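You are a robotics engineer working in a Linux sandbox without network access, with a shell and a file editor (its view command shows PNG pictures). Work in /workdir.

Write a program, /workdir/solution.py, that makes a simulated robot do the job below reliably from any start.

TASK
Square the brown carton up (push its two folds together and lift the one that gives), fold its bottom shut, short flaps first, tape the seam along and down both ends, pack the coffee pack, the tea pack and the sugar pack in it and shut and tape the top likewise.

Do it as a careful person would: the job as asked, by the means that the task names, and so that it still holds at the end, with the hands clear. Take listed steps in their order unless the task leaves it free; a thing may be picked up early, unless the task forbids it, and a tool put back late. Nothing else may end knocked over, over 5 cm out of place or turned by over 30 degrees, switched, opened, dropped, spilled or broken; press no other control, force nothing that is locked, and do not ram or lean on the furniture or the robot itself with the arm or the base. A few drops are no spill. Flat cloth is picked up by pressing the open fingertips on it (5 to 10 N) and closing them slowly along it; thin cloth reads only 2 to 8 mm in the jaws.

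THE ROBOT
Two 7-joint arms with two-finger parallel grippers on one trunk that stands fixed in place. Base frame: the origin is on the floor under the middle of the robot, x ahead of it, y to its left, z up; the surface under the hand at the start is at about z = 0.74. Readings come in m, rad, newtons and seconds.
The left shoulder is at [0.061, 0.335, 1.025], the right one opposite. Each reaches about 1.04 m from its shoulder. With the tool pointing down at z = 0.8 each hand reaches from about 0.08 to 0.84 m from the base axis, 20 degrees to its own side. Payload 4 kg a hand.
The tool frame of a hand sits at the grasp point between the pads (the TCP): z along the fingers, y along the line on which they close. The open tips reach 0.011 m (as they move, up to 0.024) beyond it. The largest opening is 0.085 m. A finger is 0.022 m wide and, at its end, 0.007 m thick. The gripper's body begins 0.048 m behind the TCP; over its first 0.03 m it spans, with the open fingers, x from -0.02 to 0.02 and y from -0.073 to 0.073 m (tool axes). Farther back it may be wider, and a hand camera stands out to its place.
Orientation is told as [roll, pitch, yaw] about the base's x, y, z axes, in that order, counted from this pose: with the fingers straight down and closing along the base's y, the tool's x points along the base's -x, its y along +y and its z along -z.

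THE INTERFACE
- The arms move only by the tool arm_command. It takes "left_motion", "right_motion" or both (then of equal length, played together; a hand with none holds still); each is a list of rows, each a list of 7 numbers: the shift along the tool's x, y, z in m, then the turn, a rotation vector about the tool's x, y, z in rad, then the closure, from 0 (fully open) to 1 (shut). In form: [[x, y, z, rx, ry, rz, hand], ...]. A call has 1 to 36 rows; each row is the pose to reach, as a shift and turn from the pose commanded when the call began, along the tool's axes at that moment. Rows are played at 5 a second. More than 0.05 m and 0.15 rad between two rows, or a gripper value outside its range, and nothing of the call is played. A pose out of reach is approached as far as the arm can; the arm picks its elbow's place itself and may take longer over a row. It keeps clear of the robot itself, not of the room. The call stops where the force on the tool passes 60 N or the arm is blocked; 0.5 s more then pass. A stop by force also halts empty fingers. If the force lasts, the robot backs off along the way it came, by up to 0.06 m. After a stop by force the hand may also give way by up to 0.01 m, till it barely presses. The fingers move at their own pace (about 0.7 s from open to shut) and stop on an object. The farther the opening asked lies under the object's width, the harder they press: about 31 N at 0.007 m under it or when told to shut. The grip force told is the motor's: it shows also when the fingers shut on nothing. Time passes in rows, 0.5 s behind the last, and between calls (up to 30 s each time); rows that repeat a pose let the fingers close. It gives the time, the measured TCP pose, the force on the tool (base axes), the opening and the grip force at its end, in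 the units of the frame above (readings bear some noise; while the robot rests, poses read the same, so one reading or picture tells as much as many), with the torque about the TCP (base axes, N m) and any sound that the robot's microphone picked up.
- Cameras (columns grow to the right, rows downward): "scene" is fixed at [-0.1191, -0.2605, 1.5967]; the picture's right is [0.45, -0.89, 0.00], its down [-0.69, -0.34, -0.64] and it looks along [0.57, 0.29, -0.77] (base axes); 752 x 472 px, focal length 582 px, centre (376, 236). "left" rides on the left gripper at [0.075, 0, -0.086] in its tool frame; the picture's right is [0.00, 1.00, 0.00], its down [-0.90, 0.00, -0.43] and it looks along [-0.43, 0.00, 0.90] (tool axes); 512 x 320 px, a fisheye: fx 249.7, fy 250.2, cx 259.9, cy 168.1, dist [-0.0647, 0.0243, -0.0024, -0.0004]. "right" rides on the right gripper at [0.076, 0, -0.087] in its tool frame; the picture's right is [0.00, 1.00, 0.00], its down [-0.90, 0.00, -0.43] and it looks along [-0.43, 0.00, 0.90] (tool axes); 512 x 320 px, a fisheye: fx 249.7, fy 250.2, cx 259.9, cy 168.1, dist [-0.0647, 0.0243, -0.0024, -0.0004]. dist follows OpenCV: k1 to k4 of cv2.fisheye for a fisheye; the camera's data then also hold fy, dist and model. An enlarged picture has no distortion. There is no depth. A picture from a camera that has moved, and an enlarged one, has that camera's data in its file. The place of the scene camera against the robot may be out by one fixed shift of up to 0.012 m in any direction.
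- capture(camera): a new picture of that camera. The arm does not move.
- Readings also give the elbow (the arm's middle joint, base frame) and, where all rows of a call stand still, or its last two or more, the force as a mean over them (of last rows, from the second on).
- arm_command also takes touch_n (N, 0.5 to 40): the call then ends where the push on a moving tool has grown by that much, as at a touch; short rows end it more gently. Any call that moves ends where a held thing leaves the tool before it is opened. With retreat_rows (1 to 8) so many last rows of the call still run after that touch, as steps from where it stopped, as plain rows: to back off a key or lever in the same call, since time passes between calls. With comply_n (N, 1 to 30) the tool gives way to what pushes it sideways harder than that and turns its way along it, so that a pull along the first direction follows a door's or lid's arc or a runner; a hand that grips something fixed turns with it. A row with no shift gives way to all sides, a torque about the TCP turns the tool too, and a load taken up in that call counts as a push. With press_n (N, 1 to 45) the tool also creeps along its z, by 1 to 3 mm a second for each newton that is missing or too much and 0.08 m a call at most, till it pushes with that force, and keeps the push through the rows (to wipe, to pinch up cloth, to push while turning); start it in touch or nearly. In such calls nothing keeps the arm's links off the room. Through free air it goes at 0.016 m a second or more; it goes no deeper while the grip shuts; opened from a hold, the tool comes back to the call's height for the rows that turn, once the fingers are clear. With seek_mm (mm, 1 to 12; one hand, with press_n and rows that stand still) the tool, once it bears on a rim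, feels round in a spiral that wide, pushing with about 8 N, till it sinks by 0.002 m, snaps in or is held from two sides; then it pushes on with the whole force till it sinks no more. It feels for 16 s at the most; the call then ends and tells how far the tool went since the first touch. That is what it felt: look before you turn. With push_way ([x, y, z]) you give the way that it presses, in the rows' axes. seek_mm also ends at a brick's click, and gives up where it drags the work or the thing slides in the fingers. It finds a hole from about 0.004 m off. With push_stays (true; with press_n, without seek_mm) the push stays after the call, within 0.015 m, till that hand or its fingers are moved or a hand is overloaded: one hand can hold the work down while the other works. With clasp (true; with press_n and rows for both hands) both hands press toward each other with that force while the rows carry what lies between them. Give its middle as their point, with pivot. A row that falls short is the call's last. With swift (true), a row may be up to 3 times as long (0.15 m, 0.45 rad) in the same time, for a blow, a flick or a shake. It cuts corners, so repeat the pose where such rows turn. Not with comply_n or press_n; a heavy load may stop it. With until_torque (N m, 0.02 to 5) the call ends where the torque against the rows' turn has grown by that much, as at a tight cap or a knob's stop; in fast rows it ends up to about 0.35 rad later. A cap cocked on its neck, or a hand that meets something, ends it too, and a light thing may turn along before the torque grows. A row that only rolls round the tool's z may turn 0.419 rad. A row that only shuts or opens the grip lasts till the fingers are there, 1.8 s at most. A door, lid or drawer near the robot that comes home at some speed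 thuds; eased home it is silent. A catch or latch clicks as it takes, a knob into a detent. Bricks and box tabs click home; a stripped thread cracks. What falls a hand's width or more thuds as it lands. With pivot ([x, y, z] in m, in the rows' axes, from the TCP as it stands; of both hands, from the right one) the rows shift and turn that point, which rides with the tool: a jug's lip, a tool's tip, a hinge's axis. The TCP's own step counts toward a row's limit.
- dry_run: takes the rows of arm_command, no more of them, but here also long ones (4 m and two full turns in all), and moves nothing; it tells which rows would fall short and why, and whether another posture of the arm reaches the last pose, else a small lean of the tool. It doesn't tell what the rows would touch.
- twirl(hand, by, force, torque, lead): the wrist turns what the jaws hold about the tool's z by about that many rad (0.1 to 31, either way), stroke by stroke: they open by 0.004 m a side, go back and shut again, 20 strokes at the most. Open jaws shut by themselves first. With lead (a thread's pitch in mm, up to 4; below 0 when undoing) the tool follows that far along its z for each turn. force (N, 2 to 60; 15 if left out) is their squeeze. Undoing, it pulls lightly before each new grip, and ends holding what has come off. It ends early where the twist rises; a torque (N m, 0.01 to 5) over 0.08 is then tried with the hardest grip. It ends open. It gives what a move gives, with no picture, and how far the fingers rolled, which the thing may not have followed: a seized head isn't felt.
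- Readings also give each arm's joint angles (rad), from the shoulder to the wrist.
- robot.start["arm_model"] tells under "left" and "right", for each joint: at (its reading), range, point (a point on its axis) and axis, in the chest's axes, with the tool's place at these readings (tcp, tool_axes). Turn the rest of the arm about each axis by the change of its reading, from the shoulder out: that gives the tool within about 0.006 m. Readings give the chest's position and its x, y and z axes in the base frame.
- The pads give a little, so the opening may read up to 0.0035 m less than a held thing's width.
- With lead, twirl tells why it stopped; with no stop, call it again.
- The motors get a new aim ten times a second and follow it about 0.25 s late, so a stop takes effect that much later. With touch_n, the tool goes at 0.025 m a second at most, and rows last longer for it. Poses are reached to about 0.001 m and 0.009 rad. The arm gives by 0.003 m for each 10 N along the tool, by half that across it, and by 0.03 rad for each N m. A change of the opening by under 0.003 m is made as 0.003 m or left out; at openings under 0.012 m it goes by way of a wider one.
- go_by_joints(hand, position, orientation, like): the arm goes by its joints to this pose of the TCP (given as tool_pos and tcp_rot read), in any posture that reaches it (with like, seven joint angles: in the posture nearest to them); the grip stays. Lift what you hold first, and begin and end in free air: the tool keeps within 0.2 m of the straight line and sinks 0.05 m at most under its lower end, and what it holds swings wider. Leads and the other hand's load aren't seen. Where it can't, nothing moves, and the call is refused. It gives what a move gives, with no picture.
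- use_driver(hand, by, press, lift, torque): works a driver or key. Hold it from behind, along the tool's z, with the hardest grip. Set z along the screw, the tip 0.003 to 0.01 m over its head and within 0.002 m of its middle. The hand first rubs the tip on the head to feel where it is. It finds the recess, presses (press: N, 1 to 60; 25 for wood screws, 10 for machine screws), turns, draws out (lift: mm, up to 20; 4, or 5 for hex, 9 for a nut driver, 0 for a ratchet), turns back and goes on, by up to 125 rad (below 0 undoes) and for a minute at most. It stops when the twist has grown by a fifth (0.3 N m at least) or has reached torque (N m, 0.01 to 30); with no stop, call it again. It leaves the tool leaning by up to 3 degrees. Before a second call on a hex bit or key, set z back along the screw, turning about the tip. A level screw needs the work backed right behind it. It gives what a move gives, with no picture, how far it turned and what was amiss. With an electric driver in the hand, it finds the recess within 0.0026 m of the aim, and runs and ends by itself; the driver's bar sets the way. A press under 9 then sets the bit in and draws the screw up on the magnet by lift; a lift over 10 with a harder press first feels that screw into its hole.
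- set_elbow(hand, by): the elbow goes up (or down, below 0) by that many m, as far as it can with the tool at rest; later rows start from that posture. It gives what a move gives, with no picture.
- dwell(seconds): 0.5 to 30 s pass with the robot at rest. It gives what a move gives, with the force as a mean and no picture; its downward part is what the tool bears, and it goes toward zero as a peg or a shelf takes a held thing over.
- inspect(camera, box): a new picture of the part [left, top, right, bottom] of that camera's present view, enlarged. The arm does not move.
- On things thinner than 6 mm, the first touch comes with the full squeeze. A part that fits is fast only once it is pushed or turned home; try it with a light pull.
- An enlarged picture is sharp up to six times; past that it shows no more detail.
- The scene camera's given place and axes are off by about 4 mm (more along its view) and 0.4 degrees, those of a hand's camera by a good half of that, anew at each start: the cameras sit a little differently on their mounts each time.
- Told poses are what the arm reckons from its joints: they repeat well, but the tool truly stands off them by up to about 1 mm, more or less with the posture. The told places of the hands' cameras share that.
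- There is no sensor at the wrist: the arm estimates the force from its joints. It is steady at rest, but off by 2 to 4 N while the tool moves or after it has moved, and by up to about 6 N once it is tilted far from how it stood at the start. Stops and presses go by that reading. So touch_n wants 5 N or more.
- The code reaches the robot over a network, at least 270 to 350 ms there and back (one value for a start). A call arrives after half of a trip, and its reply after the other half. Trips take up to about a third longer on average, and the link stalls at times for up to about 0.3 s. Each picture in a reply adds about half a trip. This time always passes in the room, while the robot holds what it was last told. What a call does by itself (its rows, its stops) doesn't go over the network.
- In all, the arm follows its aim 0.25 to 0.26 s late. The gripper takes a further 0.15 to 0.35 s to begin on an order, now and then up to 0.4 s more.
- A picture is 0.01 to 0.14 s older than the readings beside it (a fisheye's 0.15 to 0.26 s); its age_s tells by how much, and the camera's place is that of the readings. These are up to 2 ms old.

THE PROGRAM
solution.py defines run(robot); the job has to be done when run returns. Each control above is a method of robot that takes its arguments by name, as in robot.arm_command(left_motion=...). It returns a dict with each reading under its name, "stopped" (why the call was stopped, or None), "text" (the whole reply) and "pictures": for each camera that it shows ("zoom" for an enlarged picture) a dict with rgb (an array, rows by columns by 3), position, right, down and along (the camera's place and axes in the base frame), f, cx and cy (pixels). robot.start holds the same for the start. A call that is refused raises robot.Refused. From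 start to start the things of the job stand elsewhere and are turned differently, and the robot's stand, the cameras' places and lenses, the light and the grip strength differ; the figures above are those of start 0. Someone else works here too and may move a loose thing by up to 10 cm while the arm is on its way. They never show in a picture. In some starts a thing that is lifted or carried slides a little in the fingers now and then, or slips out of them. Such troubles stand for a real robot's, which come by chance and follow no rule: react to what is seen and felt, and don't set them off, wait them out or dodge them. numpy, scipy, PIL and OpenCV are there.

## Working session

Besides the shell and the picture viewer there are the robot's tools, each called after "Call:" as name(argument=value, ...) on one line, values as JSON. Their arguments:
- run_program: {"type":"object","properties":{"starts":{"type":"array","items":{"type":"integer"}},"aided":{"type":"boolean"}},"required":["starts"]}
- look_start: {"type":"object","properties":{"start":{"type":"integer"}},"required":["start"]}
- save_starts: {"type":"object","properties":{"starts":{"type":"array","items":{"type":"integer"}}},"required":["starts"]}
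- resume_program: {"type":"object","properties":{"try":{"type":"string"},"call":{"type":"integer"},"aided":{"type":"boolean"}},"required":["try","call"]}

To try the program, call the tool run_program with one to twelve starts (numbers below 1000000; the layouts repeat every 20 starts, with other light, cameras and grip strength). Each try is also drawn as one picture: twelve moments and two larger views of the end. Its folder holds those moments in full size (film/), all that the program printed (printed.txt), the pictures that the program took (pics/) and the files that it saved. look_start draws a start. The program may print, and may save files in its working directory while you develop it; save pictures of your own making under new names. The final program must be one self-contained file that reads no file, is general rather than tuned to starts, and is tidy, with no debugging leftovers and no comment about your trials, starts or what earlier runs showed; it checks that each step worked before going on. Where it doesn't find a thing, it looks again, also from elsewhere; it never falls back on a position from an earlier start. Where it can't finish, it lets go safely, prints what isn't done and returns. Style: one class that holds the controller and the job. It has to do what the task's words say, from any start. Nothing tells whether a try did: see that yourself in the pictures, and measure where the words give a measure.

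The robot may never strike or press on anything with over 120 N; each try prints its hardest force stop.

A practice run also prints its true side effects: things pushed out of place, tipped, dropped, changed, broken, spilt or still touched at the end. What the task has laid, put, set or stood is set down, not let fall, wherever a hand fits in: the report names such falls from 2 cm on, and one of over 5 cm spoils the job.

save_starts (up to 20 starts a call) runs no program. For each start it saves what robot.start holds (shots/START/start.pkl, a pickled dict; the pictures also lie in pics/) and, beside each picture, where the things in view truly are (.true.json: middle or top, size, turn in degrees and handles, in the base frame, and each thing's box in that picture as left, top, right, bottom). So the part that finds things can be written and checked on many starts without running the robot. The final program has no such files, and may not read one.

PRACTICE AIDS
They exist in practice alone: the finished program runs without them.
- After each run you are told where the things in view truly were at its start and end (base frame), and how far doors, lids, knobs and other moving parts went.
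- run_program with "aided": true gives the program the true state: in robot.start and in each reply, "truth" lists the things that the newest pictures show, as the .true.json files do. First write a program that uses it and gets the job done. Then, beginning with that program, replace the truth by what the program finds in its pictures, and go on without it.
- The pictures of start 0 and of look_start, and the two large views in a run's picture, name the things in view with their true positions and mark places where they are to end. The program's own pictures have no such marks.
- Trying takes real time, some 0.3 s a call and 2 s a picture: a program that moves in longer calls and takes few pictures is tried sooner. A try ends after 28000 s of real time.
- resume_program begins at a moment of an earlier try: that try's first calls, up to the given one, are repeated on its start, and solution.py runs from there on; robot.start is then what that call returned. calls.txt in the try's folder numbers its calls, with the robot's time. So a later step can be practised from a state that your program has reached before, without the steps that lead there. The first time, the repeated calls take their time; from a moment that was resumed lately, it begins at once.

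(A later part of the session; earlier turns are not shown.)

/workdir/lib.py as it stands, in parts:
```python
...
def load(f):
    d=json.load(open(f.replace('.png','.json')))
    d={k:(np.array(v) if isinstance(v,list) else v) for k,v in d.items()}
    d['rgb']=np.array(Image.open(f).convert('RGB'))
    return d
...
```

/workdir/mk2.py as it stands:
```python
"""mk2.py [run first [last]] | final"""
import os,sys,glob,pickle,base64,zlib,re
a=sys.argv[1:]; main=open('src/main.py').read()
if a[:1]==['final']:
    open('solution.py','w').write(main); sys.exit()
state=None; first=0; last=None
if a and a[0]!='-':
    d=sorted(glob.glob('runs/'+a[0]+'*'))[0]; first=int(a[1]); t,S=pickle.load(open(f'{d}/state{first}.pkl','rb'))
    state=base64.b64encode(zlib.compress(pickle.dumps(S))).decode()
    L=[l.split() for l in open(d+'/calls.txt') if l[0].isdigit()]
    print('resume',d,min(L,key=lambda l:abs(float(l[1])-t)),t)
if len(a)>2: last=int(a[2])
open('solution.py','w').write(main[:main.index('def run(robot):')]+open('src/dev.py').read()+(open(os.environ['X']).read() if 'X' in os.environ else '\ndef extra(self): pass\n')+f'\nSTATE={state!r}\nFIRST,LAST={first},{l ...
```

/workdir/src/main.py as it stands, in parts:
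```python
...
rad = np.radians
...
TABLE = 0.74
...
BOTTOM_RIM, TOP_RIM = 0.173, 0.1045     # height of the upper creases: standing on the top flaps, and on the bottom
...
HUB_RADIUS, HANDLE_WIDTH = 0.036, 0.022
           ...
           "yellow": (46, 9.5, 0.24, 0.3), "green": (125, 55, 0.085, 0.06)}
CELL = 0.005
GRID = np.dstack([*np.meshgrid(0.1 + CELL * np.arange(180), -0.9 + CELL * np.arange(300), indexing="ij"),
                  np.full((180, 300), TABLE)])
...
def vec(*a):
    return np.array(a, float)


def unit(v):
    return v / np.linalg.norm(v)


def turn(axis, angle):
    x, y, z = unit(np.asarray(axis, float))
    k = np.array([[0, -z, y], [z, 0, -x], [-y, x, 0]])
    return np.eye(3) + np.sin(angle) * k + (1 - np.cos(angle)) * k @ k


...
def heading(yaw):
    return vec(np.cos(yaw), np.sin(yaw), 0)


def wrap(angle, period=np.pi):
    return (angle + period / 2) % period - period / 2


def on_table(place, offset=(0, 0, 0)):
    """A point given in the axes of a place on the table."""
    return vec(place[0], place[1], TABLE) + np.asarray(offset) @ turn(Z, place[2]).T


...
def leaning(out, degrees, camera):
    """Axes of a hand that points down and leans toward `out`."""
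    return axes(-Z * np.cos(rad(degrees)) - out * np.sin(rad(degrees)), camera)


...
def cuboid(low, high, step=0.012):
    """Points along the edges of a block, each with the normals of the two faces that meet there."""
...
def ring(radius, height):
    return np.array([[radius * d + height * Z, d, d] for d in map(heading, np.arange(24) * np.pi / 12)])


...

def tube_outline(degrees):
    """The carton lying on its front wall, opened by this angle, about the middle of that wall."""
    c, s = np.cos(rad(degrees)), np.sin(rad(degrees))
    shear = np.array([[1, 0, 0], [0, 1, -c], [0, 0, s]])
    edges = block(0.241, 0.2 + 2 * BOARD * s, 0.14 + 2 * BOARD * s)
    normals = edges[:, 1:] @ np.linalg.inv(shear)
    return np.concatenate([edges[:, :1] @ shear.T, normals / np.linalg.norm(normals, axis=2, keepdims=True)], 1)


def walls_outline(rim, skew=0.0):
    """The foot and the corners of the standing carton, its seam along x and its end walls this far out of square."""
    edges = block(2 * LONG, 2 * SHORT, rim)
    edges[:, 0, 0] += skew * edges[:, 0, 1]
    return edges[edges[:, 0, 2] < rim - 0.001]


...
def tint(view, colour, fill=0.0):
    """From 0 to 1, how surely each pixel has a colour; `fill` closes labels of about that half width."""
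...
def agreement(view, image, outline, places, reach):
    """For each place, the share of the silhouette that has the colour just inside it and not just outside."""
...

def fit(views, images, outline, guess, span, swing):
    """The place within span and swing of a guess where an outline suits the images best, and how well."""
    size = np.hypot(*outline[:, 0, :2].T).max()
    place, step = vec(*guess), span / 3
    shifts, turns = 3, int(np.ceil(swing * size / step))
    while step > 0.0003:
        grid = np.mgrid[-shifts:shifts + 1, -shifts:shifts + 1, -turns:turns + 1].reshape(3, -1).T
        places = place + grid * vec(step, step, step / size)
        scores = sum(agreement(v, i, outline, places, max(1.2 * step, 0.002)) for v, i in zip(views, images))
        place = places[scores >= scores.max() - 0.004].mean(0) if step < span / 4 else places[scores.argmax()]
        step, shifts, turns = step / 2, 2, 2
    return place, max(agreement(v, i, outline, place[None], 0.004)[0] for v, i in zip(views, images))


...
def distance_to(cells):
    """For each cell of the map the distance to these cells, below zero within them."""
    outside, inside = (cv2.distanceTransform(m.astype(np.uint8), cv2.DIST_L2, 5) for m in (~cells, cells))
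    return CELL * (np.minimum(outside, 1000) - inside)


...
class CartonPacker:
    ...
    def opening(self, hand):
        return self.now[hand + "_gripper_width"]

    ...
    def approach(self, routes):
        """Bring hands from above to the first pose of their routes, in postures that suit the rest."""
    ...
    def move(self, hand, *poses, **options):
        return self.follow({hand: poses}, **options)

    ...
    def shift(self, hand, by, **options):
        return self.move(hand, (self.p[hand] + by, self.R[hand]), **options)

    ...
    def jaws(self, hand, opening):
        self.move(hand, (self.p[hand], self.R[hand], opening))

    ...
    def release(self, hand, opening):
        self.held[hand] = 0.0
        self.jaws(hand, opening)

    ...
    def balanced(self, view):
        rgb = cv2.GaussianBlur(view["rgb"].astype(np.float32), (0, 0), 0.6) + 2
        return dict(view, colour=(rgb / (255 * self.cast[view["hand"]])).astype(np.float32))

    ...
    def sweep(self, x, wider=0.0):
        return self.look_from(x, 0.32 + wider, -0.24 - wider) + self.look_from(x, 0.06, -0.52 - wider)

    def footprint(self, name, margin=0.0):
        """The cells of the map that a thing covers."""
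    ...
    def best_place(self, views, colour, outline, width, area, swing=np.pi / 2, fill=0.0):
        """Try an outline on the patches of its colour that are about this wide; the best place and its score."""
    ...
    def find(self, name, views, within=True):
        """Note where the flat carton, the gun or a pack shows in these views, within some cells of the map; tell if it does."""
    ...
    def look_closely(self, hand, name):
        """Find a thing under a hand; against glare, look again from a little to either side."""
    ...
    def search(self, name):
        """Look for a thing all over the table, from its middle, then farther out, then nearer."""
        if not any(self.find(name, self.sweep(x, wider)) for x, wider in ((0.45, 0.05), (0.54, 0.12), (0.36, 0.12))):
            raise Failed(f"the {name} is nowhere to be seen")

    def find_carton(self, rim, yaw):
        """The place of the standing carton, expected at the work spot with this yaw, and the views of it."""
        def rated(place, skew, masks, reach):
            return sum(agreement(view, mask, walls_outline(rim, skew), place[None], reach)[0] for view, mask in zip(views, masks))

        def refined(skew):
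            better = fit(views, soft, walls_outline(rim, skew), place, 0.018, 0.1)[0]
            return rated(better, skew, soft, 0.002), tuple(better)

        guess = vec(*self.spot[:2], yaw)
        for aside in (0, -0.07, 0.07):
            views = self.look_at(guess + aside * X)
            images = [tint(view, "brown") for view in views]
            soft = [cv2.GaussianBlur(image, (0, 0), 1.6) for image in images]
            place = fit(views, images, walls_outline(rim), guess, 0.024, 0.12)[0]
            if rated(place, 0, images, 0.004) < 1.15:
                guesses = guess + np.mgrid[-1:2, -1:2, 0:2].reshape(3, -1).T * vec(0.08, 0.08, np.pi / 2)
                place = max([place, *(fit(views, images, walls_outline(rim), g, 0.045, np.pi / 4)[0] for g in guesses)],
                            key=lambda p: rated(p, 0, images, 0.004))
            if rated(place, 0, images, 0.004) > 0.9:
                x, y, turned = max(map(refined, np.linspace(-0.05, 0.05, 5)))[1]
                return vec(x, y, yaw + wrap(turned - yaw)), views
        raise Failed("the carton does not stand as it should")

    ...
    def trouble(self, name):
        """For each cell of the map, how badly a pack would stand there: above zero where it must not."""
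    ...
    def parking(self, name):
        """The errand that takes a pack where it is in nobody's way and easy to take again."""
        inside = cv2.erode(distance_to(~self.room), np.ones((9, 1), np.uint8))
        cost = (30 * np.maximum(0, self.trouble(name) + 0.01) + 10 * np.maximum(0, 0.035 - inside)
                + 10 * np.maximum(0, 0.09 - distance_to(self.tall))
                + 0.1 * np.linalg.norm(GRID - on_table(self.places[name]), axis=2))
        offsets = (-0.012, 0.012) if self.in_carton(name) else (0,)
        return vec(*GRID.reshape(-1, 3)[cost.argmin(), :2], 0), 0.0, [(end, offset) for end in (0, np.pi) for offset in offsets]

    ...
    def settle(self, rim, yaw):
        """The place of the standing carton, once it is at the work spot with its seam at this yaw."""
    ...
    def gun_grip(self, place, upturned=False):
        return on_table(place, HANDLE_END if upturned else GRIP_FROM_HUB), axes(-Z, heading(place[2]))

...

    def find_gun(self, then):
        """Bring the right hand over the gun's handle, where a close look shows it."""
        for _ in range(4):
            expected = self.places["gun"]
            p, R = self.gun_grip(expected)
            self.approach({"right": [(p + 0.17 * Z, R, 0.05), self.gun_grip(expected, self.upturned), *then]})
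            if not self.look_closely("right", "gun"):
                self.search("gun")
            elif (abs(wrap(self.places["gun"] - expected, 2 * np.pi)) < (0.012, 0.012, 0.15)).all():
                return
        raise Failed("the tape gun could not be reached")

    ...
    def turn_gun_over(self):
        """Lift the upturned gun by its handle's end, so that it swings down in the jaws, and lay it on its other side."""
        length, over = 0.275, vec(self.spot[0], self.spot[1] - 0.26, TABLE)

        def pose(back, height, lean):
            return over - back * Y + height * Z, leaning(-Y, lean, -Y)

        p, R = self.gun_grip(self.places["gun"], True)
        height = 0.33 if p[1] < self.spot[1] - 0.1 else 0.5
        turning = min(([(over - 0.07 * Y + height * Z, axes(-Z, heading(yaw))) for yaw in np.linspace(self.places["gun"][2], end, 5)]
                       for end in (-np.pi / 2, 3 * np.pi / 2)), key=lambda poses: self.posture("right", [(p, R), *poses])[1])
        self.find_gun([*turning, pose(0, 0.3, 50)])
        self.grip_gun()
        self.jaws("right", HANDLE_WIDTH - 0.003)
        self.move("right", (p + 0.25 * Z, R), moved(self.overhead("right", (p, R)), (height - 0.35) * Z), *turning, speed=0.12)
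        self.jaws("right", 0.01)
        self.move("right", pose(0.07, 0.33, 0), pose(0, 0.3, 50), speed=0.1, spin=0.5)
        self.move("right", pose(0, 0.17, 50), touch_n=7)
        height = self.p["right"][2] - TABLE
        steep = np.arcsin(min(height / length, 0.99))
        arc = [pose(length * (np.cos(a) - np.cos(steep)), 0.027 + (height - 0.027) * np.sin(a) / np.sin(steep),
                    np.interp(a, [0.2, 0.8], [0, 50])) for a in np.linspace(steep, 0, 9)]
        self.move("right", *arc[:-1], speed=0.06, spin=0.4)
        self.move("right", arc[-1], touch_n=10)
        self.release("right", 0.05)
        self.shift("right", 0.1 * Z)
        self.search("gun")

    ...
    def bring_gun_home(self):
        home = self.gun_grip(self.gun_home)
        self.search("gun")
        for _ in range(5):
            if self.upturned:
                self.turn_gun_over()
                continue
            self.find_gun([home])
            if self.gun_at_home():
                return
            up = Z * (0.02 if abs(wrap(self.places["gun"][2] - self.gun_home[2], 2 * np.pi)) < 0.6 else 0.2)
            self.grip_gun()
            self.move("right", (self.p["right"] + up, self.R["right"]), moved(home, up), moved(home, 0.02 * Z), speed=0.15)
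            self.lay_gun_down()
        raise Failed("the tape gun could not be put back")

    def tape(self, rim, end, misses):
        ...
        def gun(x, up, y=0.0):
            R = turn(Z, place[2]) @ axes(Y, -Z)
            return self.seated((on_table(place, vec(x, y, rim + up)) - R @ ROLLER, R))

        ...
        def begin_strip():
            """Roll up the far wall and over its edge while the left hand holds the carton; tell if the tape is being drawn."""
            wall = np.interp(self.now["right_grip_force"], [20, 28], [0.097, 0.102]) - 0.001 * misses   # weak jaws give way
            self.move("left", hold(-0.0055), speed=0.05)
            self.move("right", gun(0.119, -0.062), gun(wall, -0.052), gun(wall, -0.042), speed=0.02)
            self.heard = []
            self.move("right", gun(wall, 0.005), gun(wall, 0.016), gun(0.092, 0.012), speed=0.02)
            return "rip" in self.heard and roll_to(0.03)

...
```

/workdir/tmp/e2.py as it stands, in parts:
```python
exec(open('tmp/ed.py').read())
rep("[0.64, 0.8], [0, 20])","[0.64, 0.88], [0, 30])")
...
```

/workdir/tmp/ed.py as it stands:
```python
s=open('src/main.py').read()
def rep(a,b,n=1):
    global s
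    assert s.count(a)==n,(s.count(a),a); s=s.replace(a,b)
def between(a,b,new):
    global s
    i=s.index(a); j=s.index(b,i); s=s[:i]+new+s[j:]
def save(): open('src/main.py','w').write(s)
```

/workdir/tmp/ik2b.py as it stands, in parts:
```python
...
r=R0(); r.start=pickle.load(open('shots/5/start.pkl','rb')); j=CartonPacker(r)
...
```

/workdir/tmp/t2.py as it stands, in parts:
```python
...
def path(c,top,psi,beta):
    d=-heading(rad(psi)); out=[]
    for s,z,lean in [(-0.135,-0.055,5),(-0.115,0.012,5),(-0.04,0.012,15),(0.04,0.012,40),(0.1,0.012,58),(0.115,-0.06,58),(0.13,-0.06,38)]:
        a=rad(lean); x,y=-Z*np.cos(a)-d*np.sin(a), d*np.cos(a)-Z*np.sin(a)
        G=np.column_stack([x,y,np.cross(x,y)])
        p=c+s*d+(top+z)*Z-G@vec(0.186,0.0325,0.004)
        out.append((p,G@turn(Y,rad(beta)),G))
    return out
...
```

```bash
cd /workdir && cat > tmp/g2.py <<'E'
import sys,glob,pickle,numpy as np,time
sys.path.insert(0,'src')
from main import *
HANDLE=cuboid((-0.191, -0.0375, 0.013), (-0.066, -0.0155, 0.045))
HULL=np.vstack([ring(0.054,0)[:,0],ring(0.054,0.058)[:,0],HANDLE[:,0],cuboid((0.092,-0.071,0),(0.116,-0.047,0.058))[:,0]])
def frame(roll,pitch):
    R=turn(Y,rad(pitch))@turn(X,rad(roll)); t=-R@vec(-0.17,-0.0265,0.029); t[2]=-(HULL@R[2]).min(); return R,t
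def outline(roll,pitch):
    R,t=frame(roll,pitch); o=(HANDLE if roll==180 else np.vstack([HANDLE,ring(HUB_RADIUS,0.058)]))@R.T; o[:,0]+=t; return o
RESTS=[(0,0),(180,-4),(90,-6.5),(-90,-20)]+[(r,p) for p in (15,25,35,45) for r in (0,180)]
cases=[]
for d in sorted(sum([glob.glob(f'runs/{r}*') for r in sys.argv[1:]],[])):
    try: S=pickle.load(open(d+'/shots.pkl','rb')); st=pickle.load(open(sorted(glob.glob(d+'/state*.pkl'))[-1],'rb'))[1]
    except: continue
    idx=[i for i,s in enumerate(S) if 'sweep' in s['who'] and s['time']>300]
    J=CartonPacker.__new__(CartonPacker); J.__dict__.update(st)
    L=open(d+'/log.txt').read().split('\n'); tg=[float(l.split()[0]) for l in L if 'find gun' in l]
    for k in range(0,len(idx)-3,4):
        ss=[S[i] for i in idx[k:k+4]]
        if not any(abs(t-ss[-1]['time'])<4 for t in tg) and 'start135' not in d: continue
        views=[J.balanced(s['view']) for s in ss]; T=[x for s in ss for x in s['truth'] if 'gun' in x['name']]
        images=[tint(v,'red') for v in views]; res=[]; t0=time.time()
        for rest in RESTS:
            o=outline(*rest); p,s=J.best_place(views,'red',o,0.03,J.bench,np.pi)
            res.append((round(float(sum(agreement(v,i,o,p[None],0.004)[0] for v,i in zip(views,images))),2),round(float(s),2),rest,p))
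        res.sort(key=lambda r:-r[0]); b=res[0]; R,t=frame(*b[2]); mid=on_table(b[3],R@vec(-0.131,-0.0265,0.029)+t)
        print(d[5:8],d[-3:],T and (np.round(np.array(T[0]['handles'][0])-mid,3).tolist(),round(np.degrees(wrap(b[3][2]-rad(T[0]['yaw']),2*np.pi))),T[0].get('tilt')),[r[:3] for r in res[:3]],f"{time.time()-t0:.0f}s")
E
python3 tmp/g2.py 045 046 056 057 058 | cut -c1-200
```

```text
046 100 ([0.002, -0.003, 0.0], 1, 0) [(2.87, 0.96, (0, 0)), (1.65, 0.94, (180, -4)), (1.22, 0.42, (-90, -20))] 18s
046 100 ([0.001, -0.002, 0.0], 0, 0) [(3.24, 0.98, (0, 0)), (1.87, 0.96, (180, -4)), (1.2, 0.36, (-90, -20))] 19s
046 106 ([0.0, -0.004, 0.0], -1, 0) [(2.7, 0.79, (0, 0)), (1.47, 0.8, (180, -4)), (0.87, 0.34, (-90, -20))] 17s
056 130 ([-0.001, 0.001, 0.0], 1, 0) [(1.94, 0.93, (0, 0)), (1.48, 0.78, (180, -4)), (1.31, 0.88, (180, 15))] 17s
056 135 ([-0.002, 0.004, -0.005], 3, 40) [(2.17, 0.92, (180, 25)), (1.75, 0.79, (180, 35)), (1.6, 0.66, (180, 15))] 17s
057 123 ([-0.005, 0.003, 0.0], 0, 0) [(2.09, 0.93, (0, 0)), (1.89, 0.93, (180, -4)), (0.92, 0.37, (-90, -20))] 16s
057 135 ([0.0, -0.002, 0.0], 0, 0) [(2.26, 0.9, (0, 0)), (2.21, 0.92, (180, -4)), (1.08, 0.63, (180, 15))] 16s
057 135 ([-0.003, 0.008, 0.005], -180, 0) [(2.48, 0.9, (180, -4)), (1.99, 0.95, (0, 0)), (0.66, 0.76, (180, 15))] 15s
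057 144 ([0.0, -0.0, 0.0], 1, 0) [(1.82, 0.87, (0, 0)), (1.1, 0.92, (180, -4)), (0.93, 0.37, (-90, -20))] 17s
057 145 ([-0.004, 0.006, 0.005], 0, 0) [(2.18, 0.89, (180, -4)), (2.0, 0.88, (0, 0)), (0.83, 0.34, (90, -6.5))] 16s
057 145 ([-0.011, 0.005, 0.005], -180, 0) [(2.56, 0.93, (180, -4)), (2.14, 0.95, (0, 0)), (1.2, 0.45, (-90, -20))] 16s
058 151 ([-0.001, 0.005, 0.005], -1, 0) [(2.41, 0.97, (180, -4)), (2.36, 0.91, (0, 0)), (1.44, 0.63, (180, 15))] 17s
058 152 ([-0.0, 0.003, 0.0], 1, 0) [(2.02, 0.98, (0, 0)), (1.82, 0.94, (180, -4)), (0.97, 0.4, (-90, -20))] 19s
058 157 ([-0.005, 0.004, 0.005], -179, 0) [(2.03, 0.9, (180, -4)), (1.11, 0.43, (0, 0)), (0.88, 0.88, (180, 15))] 18s
058 159 ([-0.0, 0.003, 0.0], 0, 0) [(2.08, 0.89, (0, 0)), (1.94, 0.89, (180, -4)), (1.14, 0.44, (-90, -20))] 18s
058 159 ([0.0, 0.003, 0.0], 0, 0) [(2.34, 0.96, (0, 0)), (2.0, 0.93, (180, -4)), (1.21, 0.46, (-90, -20))] 17s
058 159 ([-0.0, 0.003, 0.0], 0, 0) [(2.34, 0.95, (0, 0)), (1.99, 0.93, (180, -4)), (1.22, 0.48, (-90, -20))] 17s
058 159 ([-0.003, -0.0, 0.008], 6, 90) [(1.43, 0.58, (180, -4)), (0.96, 0.36, (0, 0)), (0.88, 0.83, (180, 15))] 19s
058 159 ([-0.0, -0.003, 0.008], -2, 90) [(1.6, 0.55, (180, -4)), (1.04, 0.35, (0, 0)), (0.9, 0.82, (180, 15))] 18s
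058 159 ([0.003, 0.015, 0.008], 11, 90) [(1.2, 0.55, (180, -4)), (0.96, 0.96, (180, 45)), (0.81, 0.81, (180, 35))] 18s
058 162 ([0.001, 0.005, 0.0], 0, 0) [(2.22, 0.99, (0, 0)), (2.15, 0.96, (180, -4)), (0.99, 0.75, (180, 35))] 17s
```

```bash
cd /workdir && cat tmp/ed.py && cat > tmp/e3.py <<'E'
exec(open('tmp/ed.py').read())
rep('''CELL = 0.005
''','''SWEEPS = ((0.45, 0.05), (0.54, 0.12), (0.36, 0.12))     # how far ahead and how much wider the hands look over the table
CELL = 0.005
''')
rep('''def tube_outline(degrees):''','''def handle_outline(degrees):
    """The gun's handle about its tail end, sloping down to the nose; it slopes up where the gun stands on its edge."""
    width, height = (0.011, 0.016) if degrees >= 0 else (0.016, 0.011)
    edges = cuboid((-0.02, -width, -height), (0.105, width, height)) @ turn(Y, rad(degrees)).T
    edges[:, 0, 2] += max(0.025 + 0.27 * np.sin(rad(degrees)), 0.018)
    return edges


def tube_outline(degrees):''')
rep('''def fit(views, images, outline, guess, span, swing):''','''def rating(views, images, outline, place, reach=0.004):
    """The agreement of an outline at one place, summed over the views."""
    return sum(agreement(view, image, outline, place[None], reach)[0] for view, image in zip(views, images))


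def fit(views, images, outline, guess, span, swing):''')
rep('''        def rated(place, skew, masks, reach):
            return sum(agreement(view, mask, walls_outline(rim, skew), place[None], reach)[0] for view, mask in zip(views, masks))

''','')
rep('''return rated(better, skew, soft, 0.002), tuple(better)''','''return rating(views, soft, walls_outline(rim, skew), better, 0.002), tuple(better)''')
rep('''        guess = vec(*self.spot[:2], yaw)
        for aside''','''        guess, walls = vec(*self.spot[:2], yaw), walls_outline(rim)
        for aside''')
between('''            place = fit(views, images, walls_outline(rim), guess, 0.024, 0.12)[0]''','''                x, y, turned =''','''            place = fit(views, images, walls, guess, 0.024, 0.12)[0]
            if rating(views, images, walls, place) < 1.15:
                guesses = guess + np.mgrid[-1:2, -1:2, 0:2].reshape(3, -1).T * vec(0.08, 0.08, np.pi / 2)
                place = max([place, *(fit(views, images, walls, g, 0.045, np.pi / 4)[0] for g in guesses)],
                            key=lambda p: rating(views, images, walls, p))
            if rating(views, images, walls, place) > 0.9:
''')
rep('''for x, wider in ((0.45, 0.05), (0.54, 0.12), (0.36, 0.12))):''','''for x, wider in SWEEPS):''')
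between('''        """The errand that takes a pack where it is in nobody's way''','''        offsets = (-0.012, 0.012)''','''        """The errand that takes a pack where it is in nobody's way, is easy to take again and leaves room for the others."""
        inside = cv2.erode(distance_to(~self.room), np.ones((9, 1), np.uint8))
        cost = (30 * np.maximum(0, self.trouble(name) + 0.01) + 10 * np.maximum(0, 0.035 - inside)
                + 10 * np.maximum(0, 0.09 - distance_to(self.tall)))
        free = (cost < 0.05).astype(np.float32)
        cost += (4 / (30 + free.sum() - cv2.boxFilter(free, -1, (41, 41), normalize=False)) + 0.3 * np.maximum(0, 0.1 - inside)
                 + 0.1 * np.linalg.norm(GRID - on_table(self.places[name]), axis=2))
''')
rep('''gun(wall, 0.005), gun(wall, 0.016), gun(0.092, 0.012)''','''gun(wall, 0.005), gun(wall, 0.016 + 0.8 * (0.102 - wall)), gun(0.092, 0.012)''')
rep('''    def find_gun(self, then):''','''    def lay_gun_over(self, outline, place, slope):
        """Take a gun that does not lie flat by the middle of its handle, draw it off what it leans on and tip it over."""
        p, nose = on_table(place, outline[:, 0].mean(0) - 0.005 * Z), heading(place[2])
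        R = leaning(-nose, 15 - slope / 2, nose)
        away = np.sign(np.cross(nose, Z) @ (unit(p - self.spot) - X / 2))
        low = vec(*(p + 0.08 * (slope > 0) * nose)[:2], TABLE + 0.045)
        tipped = (low, turn(nose, away * rad(45)) @ R)
        self.approach({"right": [(p - 0.15 * R[:, 2], R, 0.07), (p, R), tipped]})
        self.move("right", (p, R), touch_n=10)
        self.jaws("right", 0.01)
        on_edge = self.opening("right") > HANDLE_WIDTH + 0.005
        self.move("right", (vec(*low[:2], p[2] + 0.01), R), tipped if on_edge else (low, R), spin=0.3, touch_n=20)
        self.jaws("right", 0.05)
        self.shift("right", -0.1 * self.R["right"][:, 2], speed=0.05)

    def search_gun(self):
        """Look for the gun all over the table, until it is found lying on one of its sides."""
        def tried(slope):
            outline = handle_outline(slope)
            place = self.best_place(views, "red", outline, 0.03, self.bench & ~self.footprint("coffee", 0.03), np.pi)[0]
            return rating(views, [tint(view, "red") for view in views], outline, place), outline, place, slope

        for x, wider in 2 * SWEEPS:
            views = self.sweep(x, wider)
            score, outline, place, slope = max(map(tried, (-14, 0, 15, 25, 35, 45, 55)), key=lambda t: t[0])
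            if slope <= 0 and self.find("gun", views):
                return
            if score > 1.2:
                self.lay_gun_over(outline, place, slope)
        self.search("gun")

    def find_gun(self, then):''')
rep('''            if not self.look_closely("right", "gun"):
                self.search("gun")''','''            if not self.look_closely("right", "gun"):
                self.search_gun()''')
rep('''        self.shift("right", 0.1 * Z)
        self.search("gun")''','''        self.shift("right", 0.1 * Z)
        self.search_gun()''')
rep('''        home = self.gun_grip(self.gun_home)
        self.search("gun")''','''        home = self.gun_grip(self.gun_home)
        self.search_gun()''')
save()
E
python3 tmp/e3.py && cat > tmp/g3.py <<'E'
import sys,glob,pickle,numpy as np,time
sys.path.insert(0,'src')
from main import *
for d in sorted(sum([glob.glob(f'runs/{r}*') for r in sys.argv[1:]],[])):
    try: S=pickle.load(open(d+'/shots.pkl','rb')); st=pickle.load(open(sorted(glob.glob(d+'/state*.pkl'))[-1],'rb'))[1]
    except: continue
    idx=[i for i,s in enumerate(S) if 'sweep' in s['who'] and s['time']>300]
    J=CartonPacker.__new__(CartonPacker); J.__dict__.update(st)
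    L=open(d+'/log.txt').read().split('\n'); tg=[float(l.split()[0]) for l in L if 'find gun' in l]
    for k in range(0,len(idx)-3,4):
        ss=[S[i] for i in idx[k:k+4]]
        if not any(abs(t-ss[-1]['time'])<4 for t in tg) and 'start135' not in d: continue
        views=[J.balanced(s['view']) for s in ss]; T=[x for s in ss for x in s['truth'] if 'gun' in x['name']]
        images=[tint(v,'red') for v in views]; res=[]; t0=time.time()
        for rest in (-14,0,15,25,35,45,55):
            o=handle_outline(rest); p,s=J.best_place(views,'red',o,0.03,J.bench,np.pi)
            res.append((round(float(rating(views,images,o,p)),2),rest,p,o))
        res.sort(key=lambda r:-r[0]); b=res[0]; mid=on_table(b[2],b[3][:,0].mean(0))
        print(d[5:8],d[-3:],T and (np.round(np.array(T[0]['handles'][0])-mid,3).tolist(),round(np.degrees(wrap(b[2][2]-rad(T[0]['yaw']),2*np.pi))),T[0].get('tilt')),[r[:2] for r in res[:3]],f"{time.time()-t0:.0f}s")
E
python3 tmp/g3.py 046 056 057 058 | cut -c1-200
```

```text
s=open('src/main.py').read()
def rep(a,b,n=1):
    global s
    assert s.count(a)==n,(s.count(a),a); s=s.replace(a,b)
def between(a,b,new):
    global s
    i=s.index(a); j=s.index(b,i); s=s[:i]+new+s[j:]
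def save(): open('src/main.py','w').write(s)
046 100 ([0.004, -0.005, 0.004], 1, 0) [(1.72, 0), (1.43, -14), (0.95, 15)] 6s
046 100 ([0.002, -0.003, 0.004], 0, 0) [(2.06, 0), (1.85, -14), (0.8, 45)] 6s
046 106 ([-0.004, 0.002, 0.001], -173, 0) [(1.7, -14), (1.45, 0), (1.0, 25)] 5s
056 130 ([-0.001, -0.001, 0.004], 1, 0) [(1.59, 0), (1.4, 15), (1.08, 25)] 5s
056 135 ([-0.0, -0.001, 0.005], 4, 40) [(2.18, 25), (1.69, 35), (1.59, -14)] 5s
057 123 ([-0.005, 0.003, 0.004], -179, 0) [(1.95, 0), (1.19, -14), (0.98, 15)] 5s
057 135 ([0.0, 0.007, 0.004], -180, 0) [(2.21, 0), (1.32, 15), (1.26, -14)] 4s
057 135 ([-0.002, 0.006, 0.004], -180, 0) [(2.55, 0), (1.55, -14), (0.69, 45)] 4s
057 144 ([-0.004, -0.004, 0.004], -1, 0) [(1.12, 0), (0.77, 25), (0.74, -14)] 5s
057 145 ([-0.006, 0.006, 0.004], 0, 0) [(2.33, 0), (0.91, -14), (0.89, 55)] 5s
057 145 ([-0.01, 0.005, 0.004], 180, 0) [(2.6, 0), (1.24, -14), (0.79, 35)] 4s
058 151 ([-0.002, 0.005, 0.004], 0, 0) [(2.47, 0), (1.47, -14), (1.39, 15)] 5s
058 152 ([0.001, 0.002, 0.004], 180, 0) [(1.88, 0), (1.0, -14), (0.87, 55)] 5s
058 157 ([-0.002, 0.004, 0.004], -180, 0) [(1.87, 0), (0.87, 55), (0.84, 15)] 5s
058 159 ([-0.007, 0.002, 0.004], -1, 0) [(2.06, 0), (1.17, -14), (0.88, 15)] 5s
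058 159 ([-0.004, 0.003, 0.004], -179, 0) [(2.23, 0), (1.21, -14), (0.81, 55)] 6s
058 159 ([-0.004, 0.003, 0.004], 1, 0) [(2.23, 0), (1.22, -14), (0.83, 55)] 5s
058 159 ([0.0, 0.004, 0.004], 1, 90) [(2.46, -14), (1.41, 0), (0.94, 15)] 5s
058 159 ([0.002, 0.002, 0.004], -1, 90) [(2.45, -14), (1.54, 0), (0.92, 15)] 5s
058 159 ([0.009, 0.027, 0.004], -160, 90) [(1.43, -14), (1.21, 0), (0.96, 45)] 5s
058 162 ([0.002, 0.004, 0.004], 180, 0) [(2.08, 0), (1.32, -14), (0.99, 15)] 5s
```

```bash
cd /workdir && cat > tmp/e4.py <<'E'
exec(open('tmp/ed.py').read())
rep('''        away = np.sign(np.cross(nose, Z) @ (unit(p - self.spot) - X / 2))
''','')
rep('turn(nose, away * rad(45))','turn(nose, rad(45))')
save()
E
python3 tmp/e4.py; cat > tmp/x_gun.py <<'E'

def extra(self):
    self.release("right", 0.06)
    self.bring_gun_home()
    self.settle(TOP_RIM, 0)
E
X=tmp/x_gun.py python3 mk2.py 058_start159 8 8; awk '$2>1835 && $2<1848' runs/058_start159/calls.txt | cut -c1-100;  awk '$2>1243 && $2<1255' runs/056_start135/calls.txt | cut -c1-100; ls runs/056_start135/*.pkl
```

```text
resume runs/058_start159 ['559', '1541.0', 's', 'arm_command'] 1541.0
654 1836.4 s arm_command
655 1839.5 s arm_command
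656 1843.2 s arm_command
657 1844.9 s arm_command
658 1847.2 s arm_command
436 1244.5 s arm_command
437 1247.0 s arm_command
438 1249.6 s arm_command
439 1252.2 s arm_command
runs/056_start135/shots.pkl
runs/056_start135/state0.pkl
runs/056_start135/state1.pkl
runs/056_start135/state2.pkl
runs/056_start135/state3.pkl
runs/056_start135/state4.pkl
runs/056_start135/state5.pkl
runs/056_start135/state6.pkl
runs/056_start135/state7.pkl
runs/056_start135/state8.pkl
```

```bash
cd /workdir && ls && wc -l src/main.py solution.py && cat tmp/x_gun.py
```

```text
dev
fm.py
jumps.py
kin.py
lg.py
lib.py
mk.sh
mk2.py
off.py
pics
runs
shots
solution.py
src
start0
sv.py
t
tmp
v.py
  1390 src/main.py
  1503 solution.py
  2893 total

def extra(self):
    self.release("right", 0.06)
    self.bring_gun_home()
    self.settle(TOP_RIM, 0)
```

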